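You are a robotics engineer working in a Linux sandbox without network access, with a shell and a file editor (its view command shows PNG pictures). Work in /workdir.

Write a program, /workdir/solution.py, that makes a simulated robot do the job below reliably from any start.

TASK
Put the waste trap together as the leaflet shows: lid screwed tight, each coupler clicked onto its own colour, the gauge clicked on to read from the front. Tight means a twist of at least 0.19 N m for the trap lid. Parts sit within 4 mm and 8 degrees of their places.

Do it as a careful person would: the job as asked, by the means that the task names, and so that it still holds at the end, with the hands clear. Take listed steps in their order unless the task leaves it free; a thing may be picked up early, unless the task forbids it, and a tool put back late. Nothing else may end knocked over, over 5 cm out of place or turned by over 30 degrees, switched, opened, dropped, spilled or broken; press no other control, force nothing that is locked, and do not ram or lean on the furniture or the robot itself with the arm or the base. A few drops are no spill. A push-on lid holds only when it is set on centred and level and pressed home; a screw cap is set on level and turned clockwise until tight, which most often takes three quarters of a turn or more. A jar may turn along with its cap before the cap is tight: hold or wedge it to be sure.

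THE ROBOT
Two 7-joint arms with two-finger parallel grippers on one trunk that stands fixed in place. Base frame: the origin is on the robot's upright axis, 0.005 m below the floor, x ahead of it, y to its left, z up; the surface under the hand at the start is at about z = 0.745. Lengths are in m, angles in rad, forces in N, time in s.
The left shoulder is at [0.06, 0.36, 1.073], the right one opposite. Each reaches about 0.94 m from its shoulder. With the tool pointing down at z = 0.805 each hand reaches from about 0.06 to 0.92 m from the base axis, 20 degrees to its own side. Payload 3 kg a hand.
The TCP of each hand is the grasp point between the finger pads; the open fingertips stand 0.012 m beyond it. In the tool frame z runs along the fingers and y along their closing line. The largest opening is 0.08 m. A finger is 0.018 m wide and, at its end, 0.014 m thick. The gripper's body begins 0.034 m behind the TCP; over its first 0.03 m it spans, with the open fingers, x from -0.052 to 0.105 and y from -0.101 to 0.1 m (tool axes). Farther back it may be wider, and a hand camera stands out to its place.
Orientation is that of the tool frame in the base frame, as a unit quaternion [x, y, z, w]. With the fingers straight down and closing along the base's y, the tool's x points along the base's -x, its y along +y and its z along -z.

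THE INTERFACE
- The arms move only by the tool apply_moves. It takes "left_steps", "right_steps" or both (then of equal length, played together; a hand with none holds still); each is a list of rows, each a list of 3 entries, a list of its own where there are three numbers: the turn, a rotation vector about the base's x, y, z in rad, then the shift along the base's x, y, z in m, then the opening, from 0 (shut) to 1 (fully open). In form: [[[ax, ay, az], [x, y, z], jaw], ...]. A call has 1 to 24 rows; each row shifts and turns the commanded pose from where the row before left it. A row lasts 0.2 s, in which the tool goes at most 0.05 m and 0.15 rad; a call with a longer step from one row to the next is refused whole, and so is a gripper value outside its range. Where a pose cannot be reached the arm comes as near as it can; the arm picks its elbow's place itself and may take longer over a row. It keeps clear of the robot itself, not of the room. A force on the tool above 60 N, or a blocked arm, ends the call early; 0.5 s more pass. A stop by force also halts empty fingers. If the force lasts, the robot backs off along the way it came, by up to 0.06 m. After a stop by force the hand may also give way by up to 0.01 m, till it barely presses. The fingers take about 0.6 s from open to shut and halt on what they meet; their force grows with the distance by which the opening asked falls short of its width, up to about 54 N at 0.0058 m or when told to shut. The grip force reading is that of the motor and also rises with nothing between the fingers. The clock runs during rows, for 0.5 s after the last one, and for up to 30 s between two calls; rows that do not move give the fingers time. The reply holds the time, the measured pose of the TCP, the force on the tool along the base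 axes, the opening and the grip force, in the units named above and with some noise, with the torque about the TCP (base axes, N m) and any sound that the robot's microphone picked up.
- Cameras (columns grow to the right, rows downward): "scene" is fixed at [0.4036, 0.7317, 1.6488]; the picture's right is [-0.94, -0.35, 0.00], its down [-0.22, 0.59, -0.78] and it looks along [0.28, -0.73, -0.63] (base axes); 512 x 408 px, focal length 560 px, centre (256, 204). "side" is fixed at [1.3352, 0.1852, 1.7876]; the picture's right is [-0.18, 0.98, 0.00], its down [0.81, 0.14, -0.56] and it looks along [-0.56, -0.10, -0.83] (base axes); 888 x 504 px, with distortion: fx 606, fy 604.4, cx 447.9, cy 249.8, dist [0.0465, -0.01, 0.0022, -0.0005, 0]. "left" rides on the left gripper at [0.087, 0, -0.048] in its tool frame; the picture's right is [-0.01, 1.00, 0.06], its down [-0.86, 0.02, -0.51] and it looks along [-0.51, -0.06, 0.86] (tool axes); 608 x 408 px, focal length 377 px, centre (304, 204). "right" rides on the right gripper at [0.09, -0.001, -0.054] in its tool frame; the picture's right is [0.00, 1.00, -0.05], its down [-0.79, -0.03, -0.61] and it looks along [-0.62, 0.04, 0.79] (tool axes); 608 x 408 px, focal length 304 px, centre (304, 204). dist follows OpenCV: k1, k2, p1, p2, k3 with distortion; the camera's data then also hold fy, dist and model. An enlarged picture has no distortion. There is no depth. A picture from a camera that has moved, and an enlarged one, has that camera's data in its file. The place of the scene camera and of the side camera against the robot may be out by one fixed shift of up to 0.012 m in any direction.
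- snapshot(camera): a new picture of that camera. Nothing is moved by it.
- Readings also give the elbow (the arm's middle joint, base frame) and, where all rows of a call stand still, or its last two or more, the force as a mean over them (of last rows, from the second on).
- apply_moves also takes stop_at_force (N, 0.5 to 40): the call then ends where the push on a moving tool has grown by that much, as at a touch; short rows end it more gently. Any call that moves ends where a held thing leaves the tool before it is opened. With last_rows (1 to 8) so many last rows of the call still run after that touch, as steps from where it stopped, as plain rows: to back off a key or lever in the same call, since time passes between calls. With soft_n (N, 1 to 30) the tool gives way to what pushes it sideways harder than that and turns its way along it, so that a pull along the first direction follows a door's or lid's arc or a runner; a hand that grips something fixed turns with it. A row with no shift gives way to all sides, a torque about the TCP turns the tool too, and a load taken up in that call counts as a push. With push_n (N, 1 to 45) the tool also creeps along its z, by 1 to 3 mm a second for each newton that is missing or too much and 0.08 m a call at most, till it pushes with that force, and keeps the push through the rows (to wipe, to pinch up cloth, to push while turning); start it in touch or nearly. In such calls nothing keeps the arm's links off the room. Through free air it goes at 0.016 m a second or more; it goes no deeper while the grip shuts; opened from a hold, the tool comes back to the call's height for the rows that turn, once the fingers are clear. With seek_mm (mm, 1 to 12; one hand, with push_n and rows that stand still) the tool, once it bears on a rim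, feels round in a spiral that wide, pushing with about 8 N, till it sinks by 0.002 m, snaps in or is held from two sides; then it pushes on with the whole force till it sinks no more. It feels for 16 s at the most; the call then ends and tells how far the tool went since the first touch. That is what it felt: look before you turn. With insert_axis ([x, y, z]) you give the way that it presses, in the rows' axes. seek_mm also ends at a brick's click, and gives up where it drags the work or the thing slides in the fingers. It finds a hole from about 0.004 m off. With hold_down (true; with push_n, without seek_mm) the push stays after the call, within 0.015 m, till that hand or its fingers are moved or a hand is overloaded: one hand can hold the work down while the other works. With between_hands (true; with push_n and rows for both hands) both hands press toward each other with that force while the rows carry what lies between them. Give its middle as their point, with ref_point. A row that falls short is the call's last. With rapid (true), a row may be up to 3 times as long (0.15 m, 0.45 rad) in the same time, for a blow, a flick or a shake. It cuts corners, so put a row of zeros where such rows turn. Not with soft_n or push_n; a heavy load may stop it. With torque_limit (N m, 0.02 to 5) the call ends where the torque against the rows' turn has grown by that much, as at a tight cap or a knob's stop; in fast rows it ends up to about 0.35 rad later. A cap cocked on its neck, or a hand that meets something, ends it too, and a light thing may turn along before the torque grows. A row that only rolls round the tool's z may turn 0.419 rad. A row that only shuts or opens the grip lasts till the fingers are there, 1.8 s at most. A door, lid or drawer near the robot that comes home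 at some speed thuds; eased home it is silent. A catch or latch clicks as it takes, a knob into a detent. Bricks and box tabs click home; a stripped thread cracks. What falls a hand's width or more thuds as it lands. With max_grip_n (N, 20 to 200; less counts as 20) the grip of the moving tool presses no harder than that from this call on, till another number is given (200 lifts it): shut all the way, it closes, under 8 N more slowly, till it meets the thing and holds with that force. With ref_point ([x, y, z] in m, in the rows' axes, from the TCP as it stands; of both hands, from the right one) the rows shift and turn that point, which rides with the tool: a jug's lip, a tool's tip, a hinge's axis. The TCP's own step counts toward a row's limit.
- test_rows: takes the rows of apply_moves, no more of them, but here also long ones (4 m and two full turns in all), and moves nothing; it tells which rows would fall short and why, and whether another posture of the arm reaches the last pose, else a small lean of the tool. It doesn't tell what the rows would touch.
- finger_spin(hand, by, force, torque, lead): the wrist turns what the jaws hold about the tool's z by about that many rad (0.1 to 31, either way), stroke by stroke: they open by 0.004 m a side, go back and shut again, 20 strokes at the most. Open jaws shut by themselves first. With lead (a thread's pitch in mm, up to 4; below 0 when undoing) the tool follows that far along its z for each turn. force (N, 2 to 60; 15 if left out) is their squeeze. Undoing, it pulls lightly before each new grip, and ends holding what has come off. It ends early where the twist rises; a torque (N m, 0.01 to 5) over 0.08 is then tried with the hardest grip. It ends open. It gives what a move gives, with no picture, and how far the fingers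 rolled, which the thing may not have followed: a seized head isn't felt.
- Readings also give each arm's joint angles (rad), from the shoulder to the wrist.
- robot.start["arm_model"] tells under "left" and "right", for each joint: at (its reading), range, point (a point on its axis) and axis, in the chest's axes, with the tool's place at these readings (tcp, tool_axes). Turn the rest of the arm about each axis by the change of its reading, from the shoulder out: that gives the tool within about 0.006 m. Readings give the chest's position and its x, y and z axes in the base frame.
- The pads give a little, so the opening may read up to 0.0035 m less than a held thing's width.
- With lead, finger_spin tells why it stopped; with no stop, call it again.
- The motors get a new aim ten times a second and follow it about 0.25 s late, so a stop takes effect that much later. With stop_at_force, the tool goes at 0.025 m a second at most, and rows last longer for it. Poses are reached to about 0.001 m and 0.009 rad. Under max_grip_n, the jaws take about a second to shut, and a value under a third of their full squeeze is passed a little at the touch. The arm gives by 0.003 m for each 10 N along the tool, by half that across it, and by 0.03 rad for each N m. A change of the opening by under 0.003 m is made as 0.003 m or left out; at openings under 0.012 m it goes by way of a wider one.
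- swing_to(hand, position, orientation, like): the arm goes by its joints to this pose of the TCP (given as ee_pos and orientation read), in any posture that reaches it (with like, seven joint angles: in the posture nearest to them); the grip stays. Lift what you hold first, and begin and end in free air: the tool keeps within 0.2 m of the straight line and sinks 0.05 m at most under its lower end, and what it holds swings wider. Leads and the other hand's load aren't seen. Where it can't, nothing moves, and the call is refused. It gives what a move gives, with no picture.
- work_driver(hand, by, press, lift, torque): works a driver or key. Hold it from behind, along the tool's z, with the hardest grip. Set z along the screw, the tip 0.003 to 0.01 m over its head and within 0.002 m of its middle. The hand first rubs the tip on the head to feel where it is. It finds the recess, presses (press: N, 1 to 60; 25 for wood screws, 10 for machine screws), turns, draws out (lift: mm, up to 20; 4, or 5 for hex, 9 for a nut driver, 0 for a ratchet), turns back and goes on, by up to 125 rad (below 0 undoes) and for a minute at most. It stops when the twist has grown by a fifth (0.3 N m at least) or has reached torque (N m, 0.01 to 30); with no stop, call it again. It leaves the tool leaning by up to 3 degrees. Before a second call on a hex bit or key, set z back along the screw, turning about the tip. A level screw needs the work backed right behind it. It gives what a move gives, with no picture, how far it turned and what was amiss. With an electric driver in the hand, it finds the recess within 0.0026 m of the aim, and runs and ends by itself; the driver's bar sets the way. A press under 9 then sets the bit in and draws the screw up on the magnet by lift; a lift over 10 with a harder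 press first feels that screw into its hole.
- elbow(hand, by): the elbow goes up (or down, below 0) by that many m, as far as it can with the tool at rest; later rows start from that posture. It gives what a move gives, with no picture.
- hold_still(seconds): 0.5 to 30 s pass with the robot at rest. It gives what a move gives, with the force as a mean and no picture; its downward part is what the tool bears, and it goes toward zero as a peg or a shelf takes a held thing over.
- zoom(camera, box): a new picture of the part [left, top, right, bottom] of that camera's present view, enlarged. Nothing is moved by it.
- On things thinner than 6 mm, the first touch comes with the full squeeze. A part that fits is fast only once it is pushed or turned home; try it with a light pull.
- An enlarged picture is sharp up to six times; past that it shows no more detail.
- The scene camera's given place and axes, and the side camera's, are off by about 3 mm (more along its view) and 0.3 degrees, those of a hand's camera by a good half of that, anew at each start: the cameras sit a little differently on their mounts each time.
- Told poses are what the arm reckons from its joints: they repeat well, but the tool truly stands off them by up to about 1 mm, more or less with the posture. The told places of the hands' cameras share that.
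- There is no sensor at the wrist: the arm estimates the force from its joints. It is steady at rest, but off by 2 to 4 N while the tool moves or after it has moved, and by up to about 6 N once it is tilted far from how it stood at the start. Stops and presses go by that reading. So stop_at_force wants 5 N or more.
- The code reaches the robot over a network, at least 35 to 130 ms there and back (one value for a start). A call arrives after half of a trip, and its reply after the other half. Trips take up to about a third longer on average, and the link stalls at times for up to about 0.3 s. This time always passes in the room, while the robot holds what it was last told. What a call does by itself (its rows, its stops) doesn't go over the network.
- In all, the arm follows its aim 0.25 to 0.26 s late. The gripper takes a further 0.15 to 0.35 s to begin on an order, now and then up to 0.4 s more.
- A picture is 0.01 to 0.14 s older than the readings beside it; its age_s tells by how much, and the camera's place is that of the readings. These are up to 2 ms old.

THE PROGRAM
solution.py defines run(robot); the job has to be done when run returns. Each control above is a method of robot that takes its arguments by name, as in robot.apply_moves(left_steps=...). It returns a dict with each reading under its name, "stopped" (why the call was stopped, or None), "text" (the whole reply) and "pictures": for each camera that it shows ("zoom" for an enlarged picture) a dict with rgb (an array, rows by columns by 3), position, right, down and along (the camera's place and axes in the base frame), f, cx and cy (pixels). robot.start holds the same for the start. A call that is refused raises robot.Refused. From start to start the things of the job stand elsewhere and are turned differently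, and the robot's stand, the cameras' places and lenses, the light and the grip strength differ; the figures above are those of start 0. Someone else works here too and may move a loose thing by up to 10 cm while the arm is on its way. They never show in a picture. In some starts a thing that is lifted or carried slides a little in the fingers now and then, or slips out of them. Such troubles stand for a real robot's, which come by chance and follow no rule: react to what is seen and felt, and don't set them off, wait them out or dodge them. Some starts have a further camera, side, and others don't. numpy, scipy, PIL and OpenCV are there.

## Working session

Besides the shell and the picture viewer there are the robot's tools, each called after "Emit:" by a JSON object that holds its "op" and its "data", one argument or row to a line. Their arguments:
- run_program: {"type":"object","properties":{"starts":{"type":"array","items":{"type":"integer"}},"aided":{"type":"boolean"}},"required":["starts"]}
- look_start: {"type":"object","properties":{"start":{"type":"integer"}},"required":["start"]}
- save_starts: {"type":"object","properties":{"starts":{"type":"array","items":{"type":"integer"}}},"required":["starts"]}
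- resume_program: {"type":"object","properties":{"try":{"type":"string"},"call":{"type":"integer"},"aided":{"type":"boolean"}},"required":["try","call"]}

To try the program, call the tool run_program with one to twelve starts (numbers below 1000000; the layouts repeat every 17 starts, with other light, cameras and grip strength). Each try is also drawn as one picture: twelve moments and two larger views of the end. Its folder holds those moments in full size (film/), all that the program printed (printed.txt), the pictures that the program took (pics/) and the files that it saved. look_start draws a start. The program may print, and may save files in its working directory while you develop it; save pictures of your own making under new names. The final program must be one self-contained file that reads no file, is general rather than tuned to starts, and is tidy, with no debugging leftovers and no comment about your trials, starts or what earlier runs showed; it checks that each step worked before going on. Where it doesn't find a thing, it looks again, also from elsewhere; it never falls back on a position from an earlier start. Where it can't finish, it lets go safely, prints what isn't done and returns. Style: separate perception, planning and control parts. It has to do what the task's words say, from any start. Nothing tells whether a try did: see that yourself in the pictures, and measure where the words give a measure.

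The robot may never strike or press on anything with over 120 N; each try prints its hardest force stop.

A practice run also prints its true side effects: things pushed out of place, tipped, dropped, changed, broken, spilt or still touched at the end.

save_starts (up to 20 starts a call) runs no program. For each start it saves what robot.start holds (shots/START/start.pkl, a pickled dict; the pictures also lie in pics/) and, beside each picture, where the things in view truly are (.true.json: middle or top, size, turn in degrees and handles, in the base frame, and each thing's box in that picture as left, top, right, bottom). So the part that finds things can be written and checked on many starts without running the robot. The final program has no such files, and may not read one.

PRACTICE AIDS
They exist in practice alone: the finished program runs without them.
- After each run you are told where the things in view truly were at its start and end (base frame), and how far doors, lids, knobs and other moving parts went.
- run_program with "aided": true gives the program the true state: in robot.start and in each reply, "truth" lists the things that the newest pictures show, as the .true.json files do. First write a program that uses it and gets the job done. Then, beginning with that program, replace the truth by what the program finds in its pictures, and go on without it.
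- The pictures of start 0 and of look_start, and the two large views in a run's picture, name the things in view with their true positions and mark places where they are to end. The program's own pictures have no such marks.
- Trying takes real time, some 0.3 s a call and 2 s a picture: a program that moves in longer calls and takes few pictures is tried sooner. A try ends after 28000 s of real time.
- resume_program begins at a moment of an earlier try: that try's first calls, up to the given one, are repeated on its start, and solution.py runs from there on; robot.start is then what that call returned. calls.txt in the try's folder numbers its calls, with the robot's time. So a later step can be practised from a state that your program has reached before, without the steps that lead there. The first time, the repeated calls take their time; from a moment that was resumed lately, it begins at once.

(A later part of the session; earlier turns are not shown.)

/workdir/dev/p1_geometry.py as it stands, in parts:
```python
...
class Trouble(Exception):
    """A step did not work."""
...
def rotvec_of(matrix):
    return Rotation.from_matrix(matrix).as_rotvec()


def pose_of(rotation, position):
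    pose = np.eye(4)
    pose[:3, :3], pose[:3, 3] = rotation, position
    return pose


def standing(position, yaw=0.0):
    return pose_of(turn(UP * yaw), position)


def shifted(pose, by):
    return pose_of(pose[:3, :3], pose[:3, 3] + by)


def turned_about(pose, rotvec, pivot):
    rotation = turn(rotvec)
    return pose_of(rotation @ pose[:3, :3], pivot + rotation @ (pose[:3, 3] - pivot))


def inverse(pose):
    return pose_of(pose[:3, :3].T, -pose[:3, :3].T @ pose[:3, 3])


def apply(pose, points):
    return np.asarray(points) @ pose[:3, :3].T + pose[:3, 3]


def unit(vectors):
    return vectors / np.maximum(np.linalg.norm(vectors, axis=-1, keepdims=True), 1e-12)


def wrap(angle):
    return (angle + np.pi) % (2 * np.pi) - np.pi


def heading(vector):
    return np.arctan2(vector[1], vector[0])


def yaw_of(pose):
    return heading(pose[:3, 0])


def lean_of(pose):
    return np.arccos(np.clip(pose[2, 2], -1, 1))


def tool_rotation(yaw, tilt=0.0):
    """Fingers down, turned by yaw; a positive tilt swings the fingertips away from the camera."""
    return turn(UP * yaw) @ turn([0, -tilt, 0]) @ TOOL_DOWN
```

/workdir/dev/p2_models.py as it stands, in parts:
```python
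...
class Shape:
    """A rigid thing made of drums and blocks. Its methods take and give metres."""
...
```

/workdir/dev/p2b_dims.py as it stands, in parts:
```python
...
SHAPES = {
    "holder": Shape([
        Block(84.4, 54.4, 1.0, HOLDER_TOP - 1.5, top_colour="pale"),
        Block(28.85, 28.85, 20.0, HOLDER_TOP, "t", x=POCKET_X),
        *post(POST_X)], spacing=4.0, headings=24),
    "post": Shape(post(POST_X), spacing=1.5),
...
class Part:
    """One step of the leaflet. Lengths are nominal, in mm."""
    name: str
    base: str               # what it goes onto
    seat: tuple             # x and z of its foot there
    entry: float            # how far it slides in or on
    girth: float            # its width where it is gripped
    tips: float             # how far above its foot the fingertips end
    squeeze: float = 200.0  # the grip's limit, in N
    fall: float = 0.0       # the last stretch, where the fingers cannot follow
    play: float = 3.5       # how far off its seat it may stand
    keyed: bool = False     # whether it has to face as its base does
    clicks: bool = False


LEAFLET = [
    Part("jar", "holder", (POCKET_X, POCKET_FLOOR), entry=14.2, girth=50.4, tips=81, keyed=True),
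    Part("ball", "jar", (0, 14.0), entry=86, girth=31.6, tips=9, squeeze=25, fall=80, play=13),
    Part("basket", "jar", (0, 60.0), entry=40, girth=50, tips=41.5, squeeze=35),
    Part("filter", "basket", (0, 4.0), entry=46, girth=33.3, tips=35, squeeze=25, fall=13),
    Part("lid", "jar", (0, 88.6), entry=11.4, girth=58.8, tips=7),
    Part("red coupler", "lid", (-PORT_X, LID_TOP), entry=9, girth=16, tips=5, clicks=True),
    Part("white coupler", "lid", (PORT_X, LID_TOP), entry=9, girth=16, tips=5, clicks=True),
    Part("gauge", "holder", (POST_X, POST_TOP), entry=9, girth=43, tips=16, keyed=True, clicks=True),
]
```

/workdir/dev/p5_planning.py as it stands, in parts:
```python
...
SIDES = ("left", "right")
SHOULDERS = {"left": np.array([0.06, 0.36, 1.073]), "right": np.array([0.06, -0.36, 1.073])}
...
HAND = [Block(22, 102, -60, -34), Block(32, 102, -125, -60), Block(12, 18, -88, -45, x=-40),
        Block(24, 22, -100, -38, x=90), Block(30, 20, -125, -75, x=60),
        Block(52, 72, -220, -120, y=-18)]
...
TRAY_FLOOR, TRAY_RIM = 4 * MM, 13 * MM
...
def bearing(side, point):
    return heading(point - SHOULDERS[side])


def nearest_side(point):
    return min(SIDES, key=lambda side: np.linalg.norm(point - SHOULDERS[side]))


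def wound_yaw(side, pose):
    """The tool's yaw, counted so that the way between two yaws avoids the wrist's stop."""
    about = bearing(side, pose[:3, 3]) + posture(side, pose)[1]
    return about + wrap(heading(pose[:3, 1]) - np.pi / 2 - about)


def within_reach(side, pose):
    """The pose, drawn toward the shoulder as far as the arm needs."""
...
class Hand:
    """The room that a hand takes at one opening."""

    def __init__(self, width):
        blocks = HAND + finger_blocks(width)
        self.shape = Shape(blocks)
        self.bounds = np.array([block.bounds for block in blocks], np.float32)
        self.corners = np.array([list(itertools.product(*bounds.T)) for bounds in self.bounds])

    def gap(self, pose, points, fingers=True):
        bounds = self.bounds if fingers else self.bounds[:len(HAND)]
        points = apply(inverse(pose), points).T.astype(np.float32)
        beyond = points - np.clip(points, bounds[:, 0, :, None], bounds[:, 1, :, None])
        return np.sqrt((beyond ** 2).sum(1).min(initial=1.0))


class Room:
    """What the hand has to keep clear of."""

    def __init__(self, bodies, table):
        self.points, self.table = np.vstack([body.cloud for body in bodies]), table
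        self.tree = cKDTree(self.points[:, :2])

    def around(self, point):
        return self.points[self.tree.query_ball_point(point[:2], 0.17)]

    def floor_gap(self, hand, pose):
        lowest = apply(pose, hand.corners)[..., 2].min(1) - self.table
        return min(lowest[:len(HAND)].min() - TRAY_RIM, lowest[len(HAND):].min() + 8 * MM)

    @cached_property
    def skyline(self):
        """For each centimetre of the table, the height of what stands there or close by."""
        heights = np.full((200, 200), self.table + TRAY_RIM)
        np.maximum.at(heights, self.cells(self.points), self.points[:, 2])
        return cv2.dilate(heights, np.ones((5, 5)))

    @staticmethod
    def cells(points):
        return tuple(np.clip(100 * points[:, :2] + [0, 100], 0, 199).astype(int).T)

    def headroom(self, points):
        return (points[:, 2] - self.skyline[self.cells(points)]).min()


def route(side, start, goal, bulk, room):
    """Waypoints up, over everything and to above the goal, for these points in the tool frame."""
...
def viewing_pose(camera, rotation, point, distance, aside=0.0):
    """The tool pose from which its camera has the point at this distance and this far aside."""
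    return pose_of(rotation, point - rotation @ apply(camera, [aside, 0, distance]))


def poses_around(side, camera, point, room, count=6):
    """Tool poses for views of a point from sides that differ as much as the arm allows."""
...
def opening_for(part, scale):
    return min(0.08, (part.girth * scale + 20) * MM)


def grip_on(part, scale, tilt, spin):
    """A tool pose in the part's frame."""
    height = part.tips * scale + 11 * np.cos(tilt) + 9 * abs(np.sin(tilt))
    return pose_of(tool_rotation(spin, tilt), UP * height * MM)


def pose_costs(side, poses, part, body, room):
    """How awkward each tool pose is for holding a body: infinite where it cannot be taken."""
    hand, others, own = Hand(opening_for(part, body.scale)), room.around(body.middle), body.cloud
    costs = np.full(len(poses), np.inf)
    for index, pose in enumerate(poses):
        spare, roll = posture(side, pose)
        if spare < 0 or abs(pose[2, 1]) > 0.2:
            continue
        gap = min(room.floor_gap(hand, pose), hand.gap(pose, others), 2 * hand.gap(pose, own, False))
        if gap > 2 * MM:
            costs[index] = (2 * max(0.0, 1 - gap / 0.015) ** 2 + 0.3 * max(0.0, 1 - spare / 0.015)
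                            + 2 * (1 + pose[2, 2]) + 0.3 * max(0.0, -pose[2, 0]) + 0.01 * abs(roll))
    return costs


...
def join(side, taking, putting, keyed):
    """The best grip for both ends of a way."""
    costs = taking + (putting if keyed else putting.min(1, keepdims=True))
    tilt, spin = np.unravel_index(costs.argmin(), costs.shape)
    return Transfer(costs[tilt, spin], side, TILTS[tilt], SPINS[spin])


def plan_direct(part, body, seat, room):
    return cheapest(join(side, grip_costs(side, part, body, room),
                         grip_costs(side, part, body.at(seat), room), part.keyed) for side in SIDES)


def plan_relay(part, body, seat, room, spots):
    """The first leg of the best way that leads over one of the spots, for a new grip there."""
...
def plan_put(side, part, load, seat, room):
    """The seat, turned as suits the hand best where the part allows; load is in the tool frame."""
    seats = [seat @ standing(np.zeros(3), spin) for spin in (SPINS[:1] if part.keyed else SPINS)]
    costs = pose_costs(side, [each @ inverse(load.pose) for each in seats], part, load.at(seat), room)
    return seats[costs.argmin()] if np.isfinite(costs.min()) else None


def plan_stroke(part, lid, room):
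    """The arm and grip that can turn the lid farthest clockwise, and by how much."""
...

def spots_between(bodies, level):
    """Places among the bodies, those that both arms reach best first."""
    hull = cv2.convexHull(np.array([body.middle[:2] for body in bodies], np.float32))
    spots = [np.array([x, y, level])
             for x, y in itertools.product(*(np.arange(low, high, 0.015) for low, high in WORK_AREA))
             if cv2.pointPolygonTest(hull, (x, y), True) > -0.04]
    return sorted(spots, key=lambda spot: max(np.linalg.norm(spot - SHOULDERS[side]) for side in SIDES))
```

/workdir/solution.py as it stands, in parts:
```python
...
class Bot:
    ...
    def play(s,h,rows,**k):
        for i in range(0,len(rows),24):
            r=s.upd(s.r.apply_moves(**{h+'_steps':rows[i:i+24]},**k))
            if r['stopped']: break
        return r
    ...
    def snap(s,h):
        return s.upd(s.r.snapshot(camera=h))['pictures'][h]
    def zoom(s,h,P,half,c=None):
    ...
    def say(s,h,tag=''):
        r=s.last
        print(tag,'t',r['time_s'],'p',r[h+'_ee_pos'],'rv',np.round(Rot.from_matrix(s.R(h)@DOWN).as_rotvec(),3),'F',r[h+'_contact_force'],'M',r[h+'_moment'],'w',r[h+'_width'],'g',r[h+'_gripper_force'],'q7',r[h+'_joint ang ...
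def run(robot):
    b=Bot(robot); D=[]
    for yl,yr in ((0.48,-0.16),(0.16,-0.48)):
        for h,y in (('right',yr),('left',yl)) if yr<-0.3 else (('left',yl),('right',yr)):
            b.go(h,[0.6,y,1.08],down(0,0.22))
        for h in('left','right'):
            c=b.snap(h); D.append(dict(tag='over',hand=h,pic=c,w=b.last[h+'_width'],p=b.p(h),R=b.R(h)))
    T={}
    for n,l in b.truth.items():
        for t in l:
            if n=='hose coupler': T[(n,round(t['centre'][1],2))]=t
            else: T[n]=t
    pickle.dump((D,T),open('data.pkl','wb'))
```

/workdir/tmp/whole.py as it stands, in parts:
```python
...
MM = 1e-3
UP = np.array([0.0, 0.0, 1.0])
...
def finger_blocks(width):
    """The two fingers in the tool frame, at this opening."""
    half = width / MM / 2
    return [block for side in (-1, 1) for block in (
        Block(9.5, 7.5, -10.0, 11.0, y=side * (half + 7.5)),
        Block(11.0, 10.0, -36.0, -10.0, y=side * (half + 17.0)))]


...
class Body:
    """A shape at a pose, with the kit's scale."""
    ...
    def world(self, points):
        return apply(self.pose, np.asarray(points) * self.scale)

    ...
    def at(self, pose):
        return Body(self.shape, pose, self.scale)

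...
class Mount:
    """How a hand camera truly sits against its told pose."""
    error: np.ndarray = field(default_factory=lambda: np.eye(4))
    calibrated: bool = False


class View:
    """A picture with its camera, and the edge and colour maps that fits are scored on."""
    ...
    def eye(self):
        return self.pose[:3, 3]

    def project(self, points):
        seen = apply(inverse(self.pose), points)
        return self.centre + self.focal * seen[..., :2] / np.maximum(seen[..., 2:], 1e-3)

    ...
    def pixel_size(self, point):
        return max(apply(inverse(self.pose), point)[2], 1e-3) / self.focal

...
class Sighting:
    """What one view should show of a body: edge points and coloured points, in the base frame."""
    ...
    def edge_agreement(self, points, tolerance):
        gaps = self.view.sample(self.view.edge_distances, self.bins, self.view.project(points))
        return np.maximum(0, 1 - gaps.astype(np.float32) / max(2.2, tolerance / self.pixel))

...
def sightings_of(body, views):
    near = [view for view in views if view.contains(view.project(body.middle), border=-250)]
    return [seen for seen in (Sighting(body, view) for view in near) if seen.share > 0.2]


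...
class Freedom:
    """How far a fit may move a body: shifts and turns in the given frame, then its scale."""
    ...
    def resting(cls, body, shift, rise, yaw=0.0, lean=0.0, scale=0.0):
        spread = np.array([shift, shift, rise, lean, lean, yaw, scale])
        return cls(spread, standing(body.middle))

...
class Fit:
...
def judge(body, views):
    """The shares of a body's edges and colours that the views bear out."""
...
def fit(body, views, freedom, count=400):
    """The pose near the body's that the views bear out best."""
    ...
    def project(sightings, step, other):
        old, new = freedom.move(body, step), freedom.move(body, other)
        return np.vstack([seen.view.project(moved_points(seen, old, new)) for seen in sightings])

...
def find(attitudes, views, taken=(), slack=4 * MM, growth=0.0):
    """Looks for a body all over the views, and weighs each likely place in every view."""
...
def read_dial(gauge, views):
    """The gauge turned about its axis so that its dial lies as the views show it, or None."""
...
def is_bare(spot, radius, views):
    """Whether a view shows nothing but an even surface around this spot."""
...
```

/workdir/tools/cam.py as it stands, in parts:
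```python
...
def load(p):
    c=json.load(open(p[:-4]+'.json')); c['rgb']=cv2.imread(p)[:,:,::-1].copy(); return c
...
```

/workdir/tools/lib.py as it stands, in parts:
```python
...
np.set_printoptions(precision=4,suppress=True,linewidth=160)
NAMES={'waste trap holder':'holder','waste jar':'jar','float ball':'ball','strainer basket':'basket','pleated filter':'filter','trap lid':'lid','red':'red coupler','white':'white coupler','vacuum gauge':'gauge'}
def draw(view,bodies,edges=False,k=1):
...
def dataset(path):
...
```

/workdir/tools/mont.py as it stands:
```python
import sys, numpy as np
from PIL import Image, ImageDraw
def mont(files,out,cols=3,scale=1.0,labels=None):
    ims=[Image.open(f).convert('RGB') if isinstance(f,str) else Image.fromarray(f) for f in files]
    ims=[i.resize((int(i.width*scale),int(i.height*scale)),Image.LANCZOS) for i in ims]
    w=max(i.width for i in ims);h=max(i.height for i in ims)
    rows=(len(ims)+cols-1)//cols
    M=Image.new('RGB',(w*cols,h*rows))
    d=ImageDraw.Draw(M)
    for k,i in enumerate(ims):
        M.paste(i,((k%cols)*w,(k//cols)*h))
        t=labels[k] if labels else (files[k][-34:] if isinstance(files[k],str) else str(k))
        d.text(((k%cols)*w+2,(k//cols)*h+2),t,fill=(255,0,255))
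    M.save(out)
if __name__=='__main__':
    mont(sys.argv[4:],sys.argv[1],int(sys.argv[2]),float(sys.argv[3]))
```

```bash
cd /workdir; python3 - <<'E'
s=open('dev/p5_planning.py').read()
s=s.replace('''    def gap(self, pose, points, fingers=True):
        bounds = self.bounds if fingers else self.bounds[:len(HAND)]
        points = apply(inverse(pose), points).T.astype(np.float32)
        beyond = points - np.clip(points, bounds[:, 0, :, None], bounds[:, 1, :, None])
        return np.sqrt((beyond ** 2).sum(1).min(initial=1.0))
''','''    def gaps(self, pose, points):
        """How near the points come to the hand's body, and to its fingers."""
        points = apply(inverse(pose), points).T.astype(np.float32)
        beyond = points - np.clip(points, self.bounds[:, 0, :, None], self.bounds[:, 1, :, None])
        gaps = np.sqrt((beyond ** 2).sum(1).min(1, initial=1.0))
        return gaps[:len(HAND)].min(), gaps[len(HAND):].min()

    def lowest(self, pose):
        """The height of the lowest point of the hand's body, and of its fingers."""
        heights = apply(pose, self.corners)[..., 2].min(1)
        return heights[:len(HAND)].min(), heights[len(HAND):].min()
''')
a=s.index('    def floor_gap'); b=s.index('    @cached_property\n    def skyline')
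s=s[:a]+s[b:]
s=s.replace('''        gap = min(room.floor_gap(hand, pose), hand.gap(pose, others), 2 * hand.gap(pose, own, False))
''','''        (body_gap, finger_gap), (body_low, finger_low) = hand.gaps(pose, others), hand.lowest(pose)
        gap = min(body_gap, body_low - room.table - TRAY_RIM, 2 * hand.gaps(pose, own)[0],
                  3.5 * finger_gap, 3.5 * (finger_low - room.table))
''')
s=s.replace('''        self.points, self.table = np.vstack([body.cloud for body in bodies]), table
        self.tree = cKDTree(self.points[:, :2])
''','''        self.points = np.vstack([np.empty((0, 3))] + [body.cloud for body in bodies])
        self.table, self.tree = table, cKDTree(self.points[:, :2])
''')
s=s.replace('''def spots_between(bodies, level):
    """Places among the bodies, those that both arms reach best first."""
    hull = cv2.convexHull(np.array([body.middle[:2] for body in bodies], np.float32))
''','''def spots_between(points, level):
    """Places among the points, those that both arms reach best first."""
    hull = cv2.convexHull(np.array(points, np.float32)[:, :2].copy())
''')
open('dev/p5_planning.py','w').write(s)
s=open('dev/p2b_dims.py').read()
s=s.replace("    fall: float = 0.0       # the last stretch, where the fingers cannot follow\n","    short: float = 0.0      # the last stretch of that, over which it falls, is screwed or clicks\n")
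s=s.replace('fall=80','short=81').replace('fall=13','short=15').replace('girth=58.8, tips=7)','girth=58.8, tips=7, short=5)').replace('tips=5, clicks','tips=5, short=1, clicks').replace('tips=16, keyed=True, clicks=True)','tips=16, short=1, clicks=True,\n         keyed=True)')
open('dev/p2b_dims.py','w').write(s)
E
cat > dev/p6_control.py <<'E'
# ======================================================================================
# Control: moves, grips and pictures of one arm
# ======================================================================================

COMPLIANCE = 0.55 * MM
TOUCH_FORCE = 7.0


class Link:
    """The calls to the robot, with its newest readings and the sounds that it has heard."""

    def __init__(self, robot):
        self.robot, self.readings, self.sounds = robot, robot.start, []

    def call(self, control, **arguments):
        try:
            reply = getattr(self.robot, control)(**arguments)
        except self.robot.Refused as refusal:
            raise Trouble(f"{control} was refused: {refusal}") from refusal
        if "left_ee_pos" in reply:
            self.readings = reply
        self.sounds += [line for line in reply["text"].splitlines() if line.startswith("heard")]
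        return reply


class Arm:
    def __init__(self, link, side):
        self.link, self.side, self.mount = link, side, Mount()
        self.camera = inverse(self.pose) @ View(link.readings["pictures"][side], self.mount).told
        self.aim = self.pose[:3, 3]
        self.jaw, self.load, self.tare = 1.0, None, 0.0

    def reading(self, name):
        return self.link.readings[f"{self.side}_{name}"]

    @property
    def pose(self):
        return pose_of(Rotation.from_quat(self.reading("orientation")).as_matrix(),
                       self.reading("ee_pos"))

    @property
    def width(self):
        return self.reading("width")

    @property
    def push(self):
        return self.reading("contact_force")[2] - self.tare

    @property
    def twist(self):
        return self.reading("moment")[2]

    @property
    def held(self):
        return self.load.at(self.pose @ self.load.pose)

    def play(self, steps, **options):
        """Plays (turn, shift) steps, and tells why they were cut short, if they were."""
        for first in range(0, len(steps), 24):
            rows = [[list(map(float, rotvec)), list(map(float, shift)), self.jaw]
                    for rotvec, shift in steps[first:first + 24]]
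            reply = self.link.call("apply_moves", **{f"{self.side}_steps": rows}, **options)
            self.aim = self.aim + np.sum([row[1] for row in rows], axis=0)
            if reply["stopped"] or "out of reach" in reply["text"]:
                strain = self.push * COMPLIANCE if self.push > TOUCH_FORCE else 0.0
                self.aim = self.pose[:3, 3] - UP * strain
            if reply["stopped"]:
                return reply["stopped"]
        return None

    def follow(self, poses, pace=0.04, turn_pace=0.14, **options):
        steps = []
        for last, pose in zip([self.pose] + poses, poses):
            rotvec, shift = rotvec_of(pose[:3, :3] @ last[:3, :3].T), pose[:3, 3] - last[:3, 3]
            count = 1 + int(max(np.linalg.norm(rotvec) / turn_pace, np.linalg.norm(shift) / pace,
                                -shift[2] / 0.02))
            steps += [(rotvec / count, shift / count)] * count
        return self.play(steps + [np.zeros((2, 3))], **options)

    def move(self, poses, **options):
        """A move through free air."""
        stopped = self.follow(poses, **options)
        if stopped:
            raise Trouble(stopped)

    def travel(self, goal, room):
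        bulk = Hand(self.width).shape.cloud
        if self.load:
            bulk = np.vstack([bulk, self.load.cloud])
        goal = within_reach(self.side, goal)
        self.move(route(self.side, self.pose, goal, bulk, room) + [goal])

    def hover(self, goal, room):
        """Travels to the goal, or to as far above it as it takes to stay over everything."""
        bulk = np.vstack([Hand(self.width).shape.cloud] + ([self.load.cloud] if self.load else []))
        goal = within_reach(self.side, goal)
        self.travel(shifted(goal, UP * max(0.0, 0.015 - room.headroom(apply(goal, bulk)))), room)

    def rise(self, height):
        self.move([shifted(self.pose, UP * height)], pace=0.02)

    def lower(self, goal):
        """Goes down slowly and stops at a touch; tells how far above the goal that was."""
        self.tare += self.push
        self.follow([goal], pace=3 * MM, stop_at_force=TOUCH_FORCE)
        return self.pose[2, 3] - goal[2, 3]

    def press(self, force):
        """Bears down, aiming toward the shoulder by as much as the arm bends away from it."""
        way = -UP - 0.23 * unit((self.pose[:3, 3] - SHOULDERS[self.side]) * [1, 1, 0])
        depth = np.clip((force - self.push) * COMPLIANCE, -9 * MM, 9 * MM)
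        self.follow([shifted(self.pose, depth * way)], pace=3 * MM)

    def seek(self):
        """Feels round for the opening that the load rests beside."""
        self.play([np.zeros((2, 3))] * 2, push_n=10, seek_mm=3, insert_axis=[0.0, 0.0, -1.0])
        self.aim = self.pose[:3, 3] - UP * max(0.0, self.push) * COMPLIANCE

    def relax(self):
        """Takes back the part of the aim that only strains the arm."""
        strain = self.pose[:3, 3] - self.aim
        if np.linalg.norm(strain) > 1.5 * MM:
            self.follow([shifted(self.pose, strain)], pace=0.01)

    def open(self, width):
        self.jaw, self.load = min(1.0, float(width) / 0.08), None
        self.play([np.zeros((2, 3))])

    def close(self, squeeze):
        self.jaw = 0.0
        self.play([np.zeros((2, 3))] * 2, max_grip_n=squeeze)

    def view_of(self, picture, blockers):
        return View(picture, self.mount, [Body(Shape(finger_blocks(self.width)), self.pose), *blockers])

    def snapshot(self, blockers=()):
        return self.view_of(self.link.call("snapshot", camera=self.side)["pictures"][self.side], blockers)

    def zoom(self, body, blockers=()):
        """An enlarged picture of where the body should be."""
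        lens = View(self.link.robot.start["pictures"][self.side], self.mount)
        lens.told = self.pose @ self.camera
        pixels = np.clip(lens.project(body.cloud), 0, lens.size)
        span = np.ptp(pixels, axis=0) + 0.03 / lens.pixel_size(body.middle)
        half = lens.size / 2 * np.clip((span / lens.size).max(), 0.2, 1.0)
        middle = np.clip((pixels.min(0) + pixels.max(0)) / 2, half, lens.size - half)
        box = np.round([*(middle - half), *(middle + half)]).astype(int).tolist()
        return self.view_of(self.link.call("zoom", camera=self.side, box=box)["pictures"]["zoom"], blockers)


E
cat > dev/p7_job.py <<'E'
# ======================================================================================
# The job: keeping track of the parts, and the leaflet's steps
# ======================================================================================

TABLE_GUESS = 0.74
OVERVIEWS = [(0.54, (0.16, 0.48)), (0.66, (0.03, 0.33, 0.6)), (0.45, (0.1, 0.42))]
SURE = 0.45


class Scene:
    """Where the parts are, and the looks that keep this knowledge true."""

    def __init__(self, arms):
        self.arms, self.bodies, self.mounted = arms, {}, ["holder"]
        self.table, self.scale, self.first_places = TABLE_GUESS, 1.0, []

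    def others(self, *names):
        return [body for name, body in self.bodies.items() if name not in names]

    def room(self, *names):
        return Room(self.others(*names), self.table)

    def seat(self, part, above=0.0):
        """The part's pose on its base, or this many nominal mm above that."""
        base, (x, z) = self.bodies[part.base], part.seat
        return standing(base.world(np.array([x, 0, z + above]) * MM), yaw_of(base.pose))

    def park(self, arm):
        home = pose_of(tool_rotation(0.0), [0.5, 1.4 * SHOULDERS[arm.side][1], 1.1])
        if np.linalg.norm(arm.pose[:3, 3] - home[:3, 3]) > 0.06:
            arm.travel(home, self.room())

    def use(self, side):
        """The arm of this side, with the other one out of its way."""
        self.park(self.arms[SIDES[1 - SIDES.index(side)]])
        return self.arms[side]

    def overviews(self, x, ys, blockers=()):
        views = []
        for side in SIDES:
            arm = self.use(side)
            for y in np.copysign(ys, SHOULDERS[side][1]):
                arm.travel(pose_of(tool_rotation(0.0), [x, y, 1.1]), self.room())
                views.append(arm.snapshot(blockers))
        return views

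    def attitudes(self, name):
        shape = SHAPES[name]
        level = self.table + TRAY_FLOOR * {"holder": 0, "ball": 2}.get(name, 1)
        span = np.pi / 2 if name == "jar" else 2 * np.pi
        yaws = -np.pi / 2 + span * ((np.arange(shape.headings) + 0.5) / shape.headings - 0.5)
        return [Body(shape, standing(UP * level, yaw), self.scale) for yaw in yaws]

    def calibrate(self, side, name):
        arm, body, views = self.use(side), self.bodies[name], []
        for pose in poses_around(side, arm.camera, body.middle, self.room()):
            arm.travel(shifted(pose, UP * max(0.0, self.table + 0.15 - pose[2, 3])), self.room())
            views.append(arm.zoom(replace(body, scale=1.3 * body.scale), self.others(name)))
        found = calibrate(body, views, arm.mount)
        arm.mount.calibrated = found.quality > SURE
        if not arm.mount.calibrated:
            arm.mount.error = np.eye(4)
        return found

    def measure_kit(self, views):
        """Finds the table's height and the kit's scale on a part that is easy to tell."""
        for name in ("filter", "lid"):
            found = find(self.attitudes(name), views, slack=0.01, growth=0.05)
            if found.quality > SURE:
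                self.bodies[name] = found.body
                found = self.calibrate(nearest_side(found.body.middle), name)
                del self.bodies[name]
            if found.quality > SURE:
                self.bodies[name] = found.body
                self.table, self.scale = found.body.pose[2, 3] - TRAY_FLOOR, found.body.scale
                return True
        return False

    def survey(self):
        missing, views = ["filter", "lid", "ball", "jar", "gauge", "basket", "holder",
                          "red coupler", "white coupler"], []
        for x, ys in OVERVIEWS:
            views += self.overviews(x, ys)
            if self.bodies or self.measure_kit(views):
                for name in [name for name in missing if name not in self.bodies]:
                    found = find(self.attitudes(name), views, self.others())
                    if found.quality > SURE:
                        self.bodies[name] = found.body
            missing = [name for name in missing if name not in self.bodies]
            if not missing:
                break
        else:
            raise Trouble(f"not found: {', '.join(missing)}")
        for side, arm in self.arms.items():
            for name in sorted(("filter", "lid", "gauge", "red coupler"), key=lambda name: np.linalg.norm(
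                    self.bodies[name].middle - SHOULDERS[side])):
                if not arm.mount.calibrated:
                    self.calibrate(side, name)
        for name, body in self.bodies.items():
            self.bodies[name] = self.refined(body, views).body
        self.first_places = [body.middle for body in self.others()]

    @staticmethod
    def refined(body, views, rise=1.5 * MM):
        freedom = Freedom.resting(body, 3 * MM, rise, yaw=0.05 * (body.shape.headings > 1),
                                  scale=0.005 * (len(views) > 1))
        found = fit(body, views, freedom)
        if body.shape is SHAPES["gauge"]:
            found.body = read_dial(found.body, views) or found.body
        return found

    def update(self, name, pose, scale=None):
        """Notes a part's new pose; the parts that are put together move as one."""
        change = pose @ inverse(self.bodies[name].pose)
        for each in self.mounted if name in self.mounted else [name]:
            self.bodies[each] = self.bodies[each].at(change @ self.bodies[each].pose)
        self.bodies[name].scale = scale or self.bodies[name].scale

    def look(self, arm, name, views, landmark=None, rise=1.5 * MM):
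        """Adds a view of a part to the views, and finds from all of them just where it stands."""
        body = replace(self.bodies[name], shape=SHAPES[landmark or name])
        view = arm.zoom(body, self.others(name) + ([arm.held] if arm.load else []))
        if views and not sightings_of(body, [view]):
            return
        views.append(view)
        found = self.refined(body, views, rise)
        if min(found.quality, judge(found.body, [view]).quality / 0.7) < SURE:
            raise Trouble(f"the {name} is not where it was expected")
        self.update(name, found.body.pose, found.body.scale)

    def look_at_load(self, arm):
        """Finds how the part sits in the fingers."""
        held, pose = arm.held, arm.pose
        views = [arm.zoom(held)]
        frame = pose_of(np.column_stack([np.cross(pose[:3, 1], UP), pose[:3, 1], UP]), pose[:3, 3])
        yaw = 0.02 * (held.shape.headings > 1)
        still = fit(held, views, Freedom(np.array([0.6 * MM, 0.3 * MM, 0.4 * MM, 0.004, 0.006, yaw, 0]), frame))
        slid = fit(held, views, Freedom(np.array([3 * MM, 0.3 * MM, 4 * MM, 0.004, 0.08, yaw, 0]), frame), 800)
        found = slid if slid.quality > still.quality + 0.08 else still
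        if found.quality < 0.8 * SURE:
            raise Trouble("it does not sit in the fingers as expected")
        arm.load = found.body.at(inverse(pose) @ found.body.pose)

    def glances(self, name):
        """Two wide views of where a part was last."""
        point = self.bodies[name].middle
        arm, views = self.use(nearest_side(point)), []
        for aside in (0.09, -0.09):
            rotation = tool_rotation(bearing(arm.side, point))
            arm.hover(viewing_pose(arm.camera, rotation, point, 0.36, aside), self.room())
            views.append(arm.snapshot([arm.held] if arm.load else []))
        return views

    def relocate(self, name):
        """Finds a part again: around its last place first, then all over the table."""
        taken = self.others(*(self.mounted if name in self.mounted else [name]))
        for viewpoints in [None] + OVERVIEWS:
            views = self.overviews(*viewpoints) if viewpoints else self.glances(name)
            for view in views:
                view.blockers += taken
            found = self.refined(self.bodies[name], views)
            if found.quality < 1.3 * SURE:
                found = find(self.attitudes(name), views, taken)
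                found = self.refined(found.body, views, rise=4 * MM)
            if found.quality > SURE:
                return self.update(name, found.body.pose)
        raise Trouble(f"the {name} is not to be found")

    def free_spots(self, name, radius):
        views, room, spots = self.overviews(*OVERVIEWS[0]), self.room(), []
        for spot in spots_between(self.first_places, self.table + TRAY_FLOOR):
            apart = all(np.linalg.norm(spot - other) > 0.05 for other in spots)
            if apart and room.tree.query(spot[:2])[0] > radius + 0.025 and is_bare(spot, radius + 0.008, views):
                spots.append(spot)
        return spots[:8]


THREAD_PITCH = 2.7 * MM
HOLD_DOWN = 15.0
TIGHT = 0.6


class Job:
    def __init__(self, robot):
        self.link = Link(robot)
        self.arms = {side: Arm(self.link, side) for side in SIDES}
        self.scene = Scene(self.arms)

    def plan(self, part):
        scene = self.scene
        body, seat, room = scene.bodies[part.name], scene.seat(part, part.short), scene.room(part.name)
        transfer = plan_direct(part, body, seat, room)
        if transfer.cost > 1.2:
            relay = plan_relay(part, body, seat, room, scene.free_spots(part.name, body.shape.radius * body.scale))
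            if relay.cost + 0.5 < transfer.cost:
                transfer = relay
        if np.isinf(transfer.cost):
            raise Trouble("no arm can bring it to its place")
        return transfer

    def take(self, part, transfer):
        scene, name, views = self.scene, part.name, []
        arm, body = scene.use(transfer.side), scene.bodies[name]
        grip = grip_on(part, body.scale, transfer.tilt, transfer.spin)
        over_top = (body.shape.height - part.tips * MM) * body.scale + 0.01
        arm.open(opening_for(part, body.scale))
        grasp = body.pose @ grip
        arm.hover(shifted(grasp, UP * 0.08 + 0.045 * grasp[:3, 1]), scene.room())
        scene.look(arm, name, views)
        body = scene.bodies[name]
        if abs(wrap(heading((body.pose @ grip)[:3, 1]) - heading(grasp[:3, 1]))) > 0.12:
            raise Trouble("it stands turned")
        arm.travel(shifted(body.pose @ grip, UP * over_top), scene.room())
        scene.look(arm, name, views)
        grasp = scene.bodies[name].pose @ grip
        if arm.lower(grasp) > 3 * MM:
            raise Trouble("the fingers met something")
        scene.look(arm, name, views)
        arm.close(part.squeeze)
        if abs(arm.width - part.girth * MM * body.scale) > 5 * MM:
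            raise Trouble("the fingers did not close on it")
        body = scene.bodies.pop(name)
        in_hand = inverse(arm.pose) @ body.pose
        arm.load = body.at(shifted(in_hand, [0, -in_hand[1, 3], 0]))
        return arm

    def let_go(self, arm, name):
        if arm.load:
            self.scene.bodies[name] = arm.held
        arm.relax()
        arm.open(arm.width + 0.014)
        arm.rise(0.05)

    def set_down(self, arm, part, place):
        arm.travel(shifted(place @ inverse(arm.load.pose), UP * 0.02), self.scene.room())
        self.scene.look_at_load(arm)
        goal = place @ inverse(arm.load.pose)
        arm.move([shifted(goal, UP * 0.008)])
        arm.lower(shifted(goal, -UP * 0.01))
        self.let_go(arm, part.name)
        self.scene.look(arm, part.name, [])

    def insert(self, arm, part):
        scene, views = self.scene, []
        landmark = "post" if part.name == "gauge" else None
        seat = plan_put(arm.side, part, arm.load, scene.seat(part, part.short), scene.room())
        if seat is None:
            raise Trouble("the arm cannot bring it to its place as it is held")
        spin = inverse(scene.seat(part, part.short)) @ seat

        def goal(above):
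            return scene.seat(part, above) @ spin @ inverse(arm.load.pose)

        for aside in (0.05, -0.05):
            pose = goal(part.entry + 40)
            arm.hover(shifted(pose, aside * pose[:3, 1]), scene.room())
            scene.look(arm, part.base, views, landmark)
        for feel in (False, True, True):
            arm.travel(goal(part.entry + 14), scene.room())
            scene.look(arm, part.base, views, landmark)
            scene.look_at_load(arm)
            arm.move([goal(part.entry + 4)], pace=0.01)
            self.link.sounds.clear()
            if arm.lower(goal(part.short - 4)) > 7 * MM and feel:
                arm.seek()
            if arm.pose[2, 3] < goal(part.short + 3)[2, 3]:
                return
            arm.relax()
        raise Trouble("it does not go in")

    def click(self, arm):
        for force in range(12, 54, 5):
            if any("snap" in sound or "click" in sound for sound in self.link.sounds):
                return
            arm.press(force)
        raise Trouble("it did not click")

    def twist_lid(self, arm, angle, **options):
        """Turns the gripped lid clockwise about its axis; tells whether that was cut short."""
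        axis, pose = self.scene.bodies["lid"].middle, arm.pose
        angles = np.linspace(0, angle, 2 + int(angle / 0.065))[1:]
        stopped = arm.follow([shifted(turned_about(pose, -UP * each, axis), -UP * THREAD_PITCH * each / 2 / np.pi)
                              for each in angles], **options)
        self.scene.update("lid", arm.pose @ inverse(pose) @ self.scene.bodies["lid"].pose)
        return stopped

    def stroke(self, arm, length):
        """One turn of the wrist, bearing down so that the holder stays; tells whether the lid is tight."""
        end, idle = wound_yaw(arm.side, arm.pose) - length, [arm.twist]
        for _ in range(12):
            left = wound_yaw(arm.side, arm.pose) - end
            if left < 0.1:
                break
            arm.press(HOLD_DOWN)
            stopped = self.twist_lid(arm, min(left, 1.4), torque_limit=0.3)
            if stopped or arm.twist - np.median(idle) > 0.3:
                arm.press(HOLD_DOWN)
                for _ in range(6):
                    self.twist_lid(arm, 0.02)
                    if arm.twist - np.median(idle) > TIGHT:
                        return True
            else:
                idle.append(arm.twist)
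        return False

    def screw(self, part):
        scene, turned = self.scene, 0.0
        while turned < 10 * np.pi:
            lid = scene.bodies["lid"]
            scene.update("lid", standing(lid.pose[:3, 3], yaw_of(lid.pose)))
            transfer, length = plan_stroke(part, scene.bodies["lid"], scene.room("lid"))
            if not length:
                raise Trouble("no arm can turn it")
            arm, views = scene.use(transfer.side), []
            grip = grip_on(part, lid.scale, transfer.tilt, transfer.spin)
            grasp = scene.bodies["lid"].pose @ grip
            arm.open(0.08)
            for aside in (0.05, 0.0):
                arm.hover(shifted(grasp, aside * grasp[:3, 1]), scene.room())
                scene.look(arm, "lid", views, rise=3 * MM)
            if arm.lower(scene.bodies["lid"].pose @ grip) > 3 * MM:
                raise Trouble("the fingers met something")
            arm.close(part.squeeze)
            tight = self.stroke(arm, length)
            self.let_go(arm, "lid")
            turned += length
            if tight:
                return
        raise Trouble("it does not get tight")

    def check(self, part):
        scene, views = self.scene, []
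        point = scene.bodies[part.name].middle
        arm = min(self.arms.values(), key=lambda each: np.linalg.norm(each.pose[:3, 3] - point))
        scene.look(arm, part.name, views, rise=3 * MM)
        arm.hover(shifted(arm.pose, 0.05 * arm.pose[:3, 1]), scene.room())
        scene.look(arm, part.name, views, rise=3 * MM)
        off = inverse(scene.seat(part)) @ scene.bodies[part.name].pose
        if np.linalg.norm(off[:3, 3]) > part.play * MM or part.keyed and abs(yaw_of(off)) > 0.1:
            raise Trouble("it does not sit right")

    def attempt(self, part):
        transfer = self.plan(part)
        if transfer.stopover is not None:
            self.set_down(self.take(part, transfer), part, transfer.stopover)
            return False
        arm = self.take(part, transfer)
        self.insert(arm, part)
        if part.clicks:
            self.click(arm)
        self.let_go(arm, part.name)
        if part.name == "lid":
            self.screw(part)
        elif part.short > 5:
            self.scene.update(part.name, self.scene.seat(part))
        self.check(part)
        return True

    def mount(self, part):
        for _ in range(6):
            try:
                if self.attempt(part):
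                    return self.scene.mounted.append(part.name)
            except Trouble as trouble:
                print(f"{part.name}: {trouble}")
                self.recover(part)
        raise Trouble(f"the {part.name} would not go on")

    def recover(self, part):
        if part.name not in self.scene.bodies:
            raise Trouble("stop")
        for arm in self.arms.values():
            if arm.jaw == 0:
                self.let_go(arm, part.name)
        self.scene.relocate(part.name)


def run(robot):
    job = Job(robot)
    try:
        job.scene.survey()
        for part in LEAFLET:
            job.mount(part)
    except Trouble as trouble:
        print(f"Stopped: {trouble}")
    for arm in job.arms.values():
        job.scene.park(arm)
    print("mounted", job.scene.mounted)
E
cat > dev/debug.py <<'E'


# ---------------- debug wrapper ----------------
import pickle, time, traceback, functools
np.set_printoptions(precision=1, suppress=True, linewidth=200)
_N={'holder':'waste trap holder','jar':'waste jar','ball':'float ball','basket':'strainer basket','filter':'pleated filter','lid':'trap lid','red coupler':'hose coupler','white coupler':'hose coupler','gauge':'vacuum gauge'}
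class _D: calls=0; truth=[]; f=None; t=0; views=[]; pics=0; fits=[]; t0=0
def _log(*a):
    if _D.f is None: _D.f=open('log.txt','w')
    print('%d %.0fs'%(_D.calls,_D.t),*a,file=_D.f,flush=True)
def _nm(b): return next((n for n,s in SHAPES.items() if s is b.shape),'?')
def _err(b):
    n=_nm(b); n='holder' if n=='post' else n
    c=b.world(UP*SHAPES[n].height/2); ts=[t for t in _D.truth if t['name']==_N[n]]
    if not ts: return 'at %s y%.0f'%(c*1000,np.degrees(yaw_of(b.pose)))
    t=min(ts,key=lambda t:np.linalg.norm(c-t['centre']))
    return 'err %s'%((c-t['centre'])*1000)+(' dy%.1f'%np.degrees(wrap(yaw_of(b.pose)-np.radians(t['yaw']))) if n in('holder','jar','lid','gauge') else '')+(' lean %.1f/%s'%(np.degrees(lean_of(b.pose)),t['tilt']) if t['tilt'] or lean_of(b.pose)>0.01 else '')
def _draw(view,b,tag):
    g=view.rgb.copy(); s=Sighting(b,view)
    if len(s.points):
        for u,o in zip(view.project(s.points),s.edge_agreement(s.points,0.7*MM)>0.25): cv2.circle(g,tuple(np.round(u*16).astype(int).tolist()),22,(0,255,0) if o else (255,0,255),-1,cv2.LINE_AA,4)
    cv2.imwrite('v%04d_%s.jpg'%(_D.calls,tag.replace(' ','')),g[...,::-1])
def _hook(owner,name):
    def deco(g):
        old=owner[name] if isinstance(owner,dict) else getattr(owner,name)
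        def new(*a,**k): return g(old,*a,**k)
        owner.__setitem__(name,new) if isinstance(owner,dict) else setattr(owner,name,new)
    return deco
@_hook(Link,'call')
def _(old,s,c,**k):
    r=old(s,c,**k); _D.calls+=1; _D.t=r.get('time_s',_D.t)
    if r.get('pictures'): _D.truth=r.get('truth') or []; _D.pics+=1
    x=[l[:150] for l in r['text'].split('\n') if not l.startswith(('left_','right_','chest','time_s','left joints','right joints','stops so','taken')) and 'as much as was asked' not in l]
    if x and c=='apply_moves': _log('   !',x)
    return r
@_hook(globals(),'fit')
def _(old,b,v,*a,**k):
    f=old(b,v,*a,**k); _D.fits.append((f,v,b)); _D.fits=_D.fits[-4:]; return f
def _dump(tag):
    f,v,b=_D.fits[-1]
    pickle.dump(dict(body=(_nm(b),b.pose,b.scale),truth=_D.truth,views=[(w.rgb,w.pose,w.focal,w.centre,[(_nm(o),o.pose,o.scale,o.shape.solids[0].y if _nm(o)=='?' else 0) for o in w.blockers]) for w in v]),open('d%04d_%s.pkl'%(_D.calls,tag.replace(' ','')),'wb'))
@_hook(globals(),'find')
def _(old,a,v,*r,**k):
    f=old(a,v,*r,**k); _log('  find',_nm(f.body),'q%.2f'%f.quality,f.body.middle*1000,'lean %.0f'%np.degrees(lean_of(f.body.pose))); return f
@_hook(globals(),'calibrate')
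def _(old,b,v,m):
    f=old(b,v,m); _log('  calib',_nm(b),len(v),'q%.2f s%.3f'%(f.quality,f.body.scale),m.error[:3,3]*1000,rotvec_of(m.error[:3,:3])*1000,_err(f.body)); return f
@_hook(Scene,'look')
def _(old,s,arm,name,views,*a,**k):
    n=len(views)
    try: return old(s,arm,name,views,*a,**k)
    finally:
        if len(views)>n:
            f=_D.fits[-1][0]; j=judge(f.body,views[-1:]); _draw(views[-1],f.body,name)
            if min(f.quality,j.quality)<0.55: _dump(name)
            _log('  look',name,len(views),'e%.2f c%.2f last%.2f sh%.2f'%(f.edges,f.colour,j.quality,Sighting(f.body,views[-1]).share),_err(f.body))
        else: _log('  look',name,'hidden')
@_hook(Scene,'look_at_load')
def _(old,s,arm,*a,**k):
    b=arm.held
    try: return old(s,arm,*a,**k)
    finally:
        _draw(_D.fits[-1][1][0],arm.held,'load'); q=[f.quality for f,_,_ in _D.fits[-2:]]
        if min(q)<0.6: _dump('load')
        _log('  load q%.2f/%.2f'%tuple(q),'moved',(arm.held.middle-b.middle)*1000,_err(arm.held))
def _state(a): return 'F%s tw%.2f w%.1f z%.1f strain%s'%(np.array(a.reading('contact_force')),a.twist,a.width*1000,a.pose[2,3]*1000,(a.pose[:3,3]-a.aim)*1000)
for _n in ('lower','press','seek','close'):
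    @_hook(Arm,_n)
    def _(old,s,*a,_n=_n,**k):
        r=old(s,*a,**k); _log('  ',_n,(s.pose[:3,3]-a[0][:3,3])*1000 if _n=='lower' else '',_state(s)); return r
@_hook(Job,'twist_lid')
def _(old,s,arm,ang,**k):
    y=wound_yaw(arm.side,arm.pose); r=old(s,arm,ang,**k); _log('   twist %.2f'%(y-wound_yaw(arm.side,arm.pose)),_state(arm)); return r
@_hook(Job,'plan')
def _(old,s,p):
    t=old(s,p); _log('PLAN',p.name,t.side,'tilt %.1f cost %.1f'%(t.tilt,t.cost),'' if t.stopover is None else 'via %s'%(t.stopover[:2,3]*1000)); return t
@_hook(Job,'check')
def _(old,s,p,*a,**k):
    try: return old(s,p,*a,**k)
    finally:
        o=inverse(s.scene.seat(p))@s.scene.bodies[p.name].pose; _log('CHECK',p.name,o[:3,3]*1000,'yaw %.1f'%np.degrees(yaw_of(o)))
@_hook(Trouble,'__init__')
def _(old,s,*a): old(s,*a); _log('TROUBLE',*a)
@_hook(globals(),'run')
def _(old,robot):
    t=time.time(); c=time.process_time()
    try: old(robot)
    except Exception: _log(traceback.format_exc()); print('CRASH',traceback.format_exc()[-400:])
    _log('END pics',_D.pics,'real %.0f cpu %.0f'%(time.time()-t,time.process_time()-c))
E
cat > tools/build.sh <<'E'
#!/bin/bash
cd /workdir; cat $(ls dev/p[0-9]*.py | LC_ALL=C sort) > solution.py; [ "$1" = final ] || cat dev/debug.py >> solution.py; python3 -c "import ast;ast.parse(open('solution.py').read())"; wc -l solution.py
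E
chmod +x tools/build.sh; tools/build.sh; python3 -c "import solution"
cat > tmp/t1.py <<'E'
import sys; sys.path.insert(0,'tools')
from lib import *
for p in sorted(glob.glob('runs/01[48]_*/data.pkl')):
    V,B,M=dataset(p); out=[]
    for v in V.get('gauge',[])+V['over']:
        g=B['gauge']
        if not sightings_of(g,[v]): continue
        b=fit(g,[v],Freedom.resting(g,3*MM,0)).body; t=time.time(); r=read_dial(b,[v])
        out.append('none' if r is None else '%.1f'%np.degrees(wrap(yaw_of(r.pose)-yaw_of(g.pose))))
    print(*out,end=' | ')
print(time.time()-t)
E
python3 tmp/t1.py
```

```text
1650 solution.py
-0.5 -0.5 -0.5 -0.5 -0.5 | 0.0 0.0 0.0 0.0 0.5 94.0 | none 0.5 | none 0.5 | 0.0 0.0 | 0.0 -0.5 | 0.0 0.5 0.0 | 0.0 -0.5 0.0 | -1.0 -0.5 | 0.0 0.0 none | 0.5 0.5 | 0.0 0.0 30.0 | 0.0 0.5 none | 0.5 1.5 2.0 | 0.7068455219268799
```

Emit:
{"op": "run_program", "data": {
  "starts": [15],
  "aided": true
}}

```text
start 15: the program ran to its end; ended at 235 s after 120 calls; force stops 0; side effects: none; picture: runs/019_start15/film.png
truly, at the start (base frame, m): waste trap holder middle [0.748, 0.267, 0.772], turned -43.0 degrees; waste jar middle [0.704, 0.597, 0.791], turned -75.0 degrees; float ball middle [0.599, 0.47, 0.761], turned -78.0 degrees; strainer basket middle [0.725, 0.496, 0.766], turned -78.0 degrees; pleated filter middle [0.578, 0.571, 0.764], turned -78.0 degrees; trap lid middle [0.811, 0.057, 0.759], turned -78.0 degrees; hose coupler middle [0.688, 0.041, 0.757], turned -78.0 degrees; hose coupler middle [0.699, -0.014, 0.757], turned -78.0 degrees; vacuum gauge middle [0.816, -0.042, 0.757], turned -78.0 degrees; jar tray middle [0.652, 0.534, 0.743], turned -78.0 degrees; fittings tray middle [0.762, -0.001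, 0.743], turned -78.0 degrees
truly, at the end (base frame, m): waste trap holder middle [0.748, 0.267, 0.772], turned -43.0 degrees; waste jar middle [0.727, 0.287, 0.799], turned -44.0 degrees; float ball middle [0.727, 0.287, 0.779], turned -160.0 degrees; strainer basket middle [0.725, 0.496, 0.766], turned -78.0 degrees; pleated filter middle [0.578, 0.571, 0.764], turned -78.0 degrees; trap lid middle [0.811, 0.057, 0.759], turned -78.0 degrees; hose coupler middle [0.688, 0.041, 0.757], turned -78.0 degrees; hose coupler middle [0.699, -0.014, 0.757], turned -78.0 degrees; vacuum gauge middle [0.816, -0.042, 0.757], turned -78.0 degrees; jar tray middle [0.652, 0.534, 0.743], turned -78.0 degrees
jar: it stands turned
ball: the ball is not where it was expected
Stopped: the ball is not to be found
mounted ['holder', 'jar']
```

```bash
cd /workdir; cat runs/019_start15/log.txt; python3 tools/mont.py tmp/a.png 4 0.6 runs/019_start15/v*.jpg; wc -l dev/p*.py
```

```text
9 17s   find filter q0.81 [577.8 570.3 766.9] lean 0
21 37s   calib filter 6 q0.94 s0.991 [-0.4  0.1 -2. ] [-0.2 -1.9  0.3] err [ 0.4 -0.1  0. ]
21 37s   find lid q0.78 [813.6  57.2 759.5] lean 0
21 37s   find ball q0.95 [599.5 468.7 761.4] lean 0
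21 37s   find jar q0.72 [704.1 596.3 791.5] lean 0
21 37s   find gauge q0.85 [818.3 -43.5 757.3] lean 0
21 37s   find basket q0.71 [724.5 495.6 766.8] lean 0
21 37s   find holder q0.71 [749.  265.6 772.4] lean 0
21 37s   find red coupler q0.57 [681.   35.  757.3] lean 0
21 37s   find white coupler q0.63 [701.7 -13.4 757.3] lean 0
34 88s   calib red coupler 6 q0.91 s0.974 [-0.9 -2.1 -1.9] [ 1.5 -0.1  1.5] err [-0.6  0.5 -1.4]
34 88s PLAN jar left tilt 0.0 cost 0.0 
38 104s   look jar 1 e0.75 c0.93 last0.75 sh1.00 err [ 0.3 -0.2  1.2] dy1.2
38 104s TROUBLE it stands turned
42 110s PLAN jar left tilt 0.0 cost 0.0 
45 115s   look jar 1 e0.75 c1.00 last0.75 sh1.00 err [ 0.4 -0.6  0.9] dy-0.5
47 117s   look jar 2 e0.76 c0.86 last0.77 sh1.00 err [ 0.2 -0.4  1.3] dy-0.3
48 120s    lower [0.5 0.1 0.2] F[-0.1 -0.6 -0.2] tw0.08 w70.0 z834.3 strain[-0.4 -2.4 -1.6]
49 120s   look jar 3 e0.75 c0.90 last0.70 sh0.78 err [ 0.3 -0.4  1.2] dy-0.3
50 122s    close  F[-0.3 -0.6 -0.2] tw0.10 w54.0 z834.4 strain[-0.5 -2.4 -1.5]
52 125s   look holder 1 e0.67 c0.87 last0.67 sh0.71 err [ 0.5 -0.3 -0.2] dy-0.4
54 127s   look holder 2 e0.69 c0.91 last0.70 sh0.78 err [ 0.6 -0.3 -0.3] dy-0.4
56 129s   look holder 3 e0.70 c0.87 last0.72 sh0.87 err [ 0.6 -0.2 -0.5] dy-0.3
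57 129s   load q0.71/0.69 moved [ 0.2 -0.4 -0.3] err [-0.4 -0.5  0.4] dy0.5
59 133s    lower [0.2 0.4 5.4] F[-1.1  1.1 -1.8] tw-0.07 w54.0 z842.5 strain[0. 0. 0.]
62 136s   look jar 1 e0.76 c1.00 last0.76 sh0.91 err [ 0.1 -1.2  1.9] dy1.3
64 137s   look jar 2 e0.72 c0.88 last0.72 sh0.84 err [ 0.3 -0.7  1.1] dy0.7
64 137s CHECK jar [0.  0.2 1.3] yaw 0.0
64 137s PLAN ball left tilt 0.0 cost 0.0 
67 142s   look ball 1 e1.00 c1.00 last1.00 sh1.00 err [-0.5 -0.3  1. ]
69 144s   look ball 2 e1.00 c1.00 last1.00 sh1.00 err [-0.2 -0.3  0.4]
70 147s    lower [-0.2  0.2 -0.9] F[-0.5  0.8 -1.7] tw-0.02 w51.2 z764.8 strain[-0.2 -0.1 -0.9]
71 147s   look ball 3 e1.00 c1.00 last1.00 sh0.73 err [-0.2 -0.3  0.4]
72 150s    close  F[-0.5  0.8 -1.6] tw0.00 w30.0 z764.8 strain[-0.2 -0.1 -0.9]
74 154s   look jar 1 e0.73 c1.00 last0.73 sh0.84 err [ 0.7 -0.5  1.2] dy0.6
76 156s   look jar 2 e0.65 c1.00 last0.76 sh0.53 err [ 0.2 -0.3  0.2] dy0.6
78 158s   look jar 3 e0.65 c1.00 last0.71 sh0.80 err [-0.2 -0.5  0.3] dy1.0
79 158s   load q0.92/0.95 moved [-0.3  0.  -0.1] err [0.3 0.2 1. ]
81 161s    lower [ 0.9 -0.1  1.1] F[-1.7  0.2  0.3] tw0.00 w30.0 z860.7 strain[ 0.6 -0.4  0.4]
84 164s TROUBLE the ball is not where it was expected
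84 164s   look ball 1 e0.98 c0.00 last0.29 sh1.00 err [ 0.1 -0.4  1.7]
84 164s CHECK ball [0. 0. 0.] yaw 0.0
88 169s   find ball q0.32 [957.8 -99.9 761.4] lean 0
96 182s   find ball q0.27 [ 916.7 -153.9  761.4] lean 0
109 208s   find ball q0.29 [ 936.7 -244.1  761.4] lean 0
119 230s   find ball q0.32 [ 913.2 -151.1  761.4] lean 0
119 230s TROUBLE the ball is not to be found
120 235s END pics 52 real 252 cpu 62
   86 dev/p1_geometry.py
  167 dev/p2_models.py
   83 dev/p2b_dims.py
  343 dev/p3_perception.py
  106 dev/p4_survey.py
  238 dev/p5_planning.py
  150 dev/p6_control.py
  388 dev/p7_job.py
 1561 total
```

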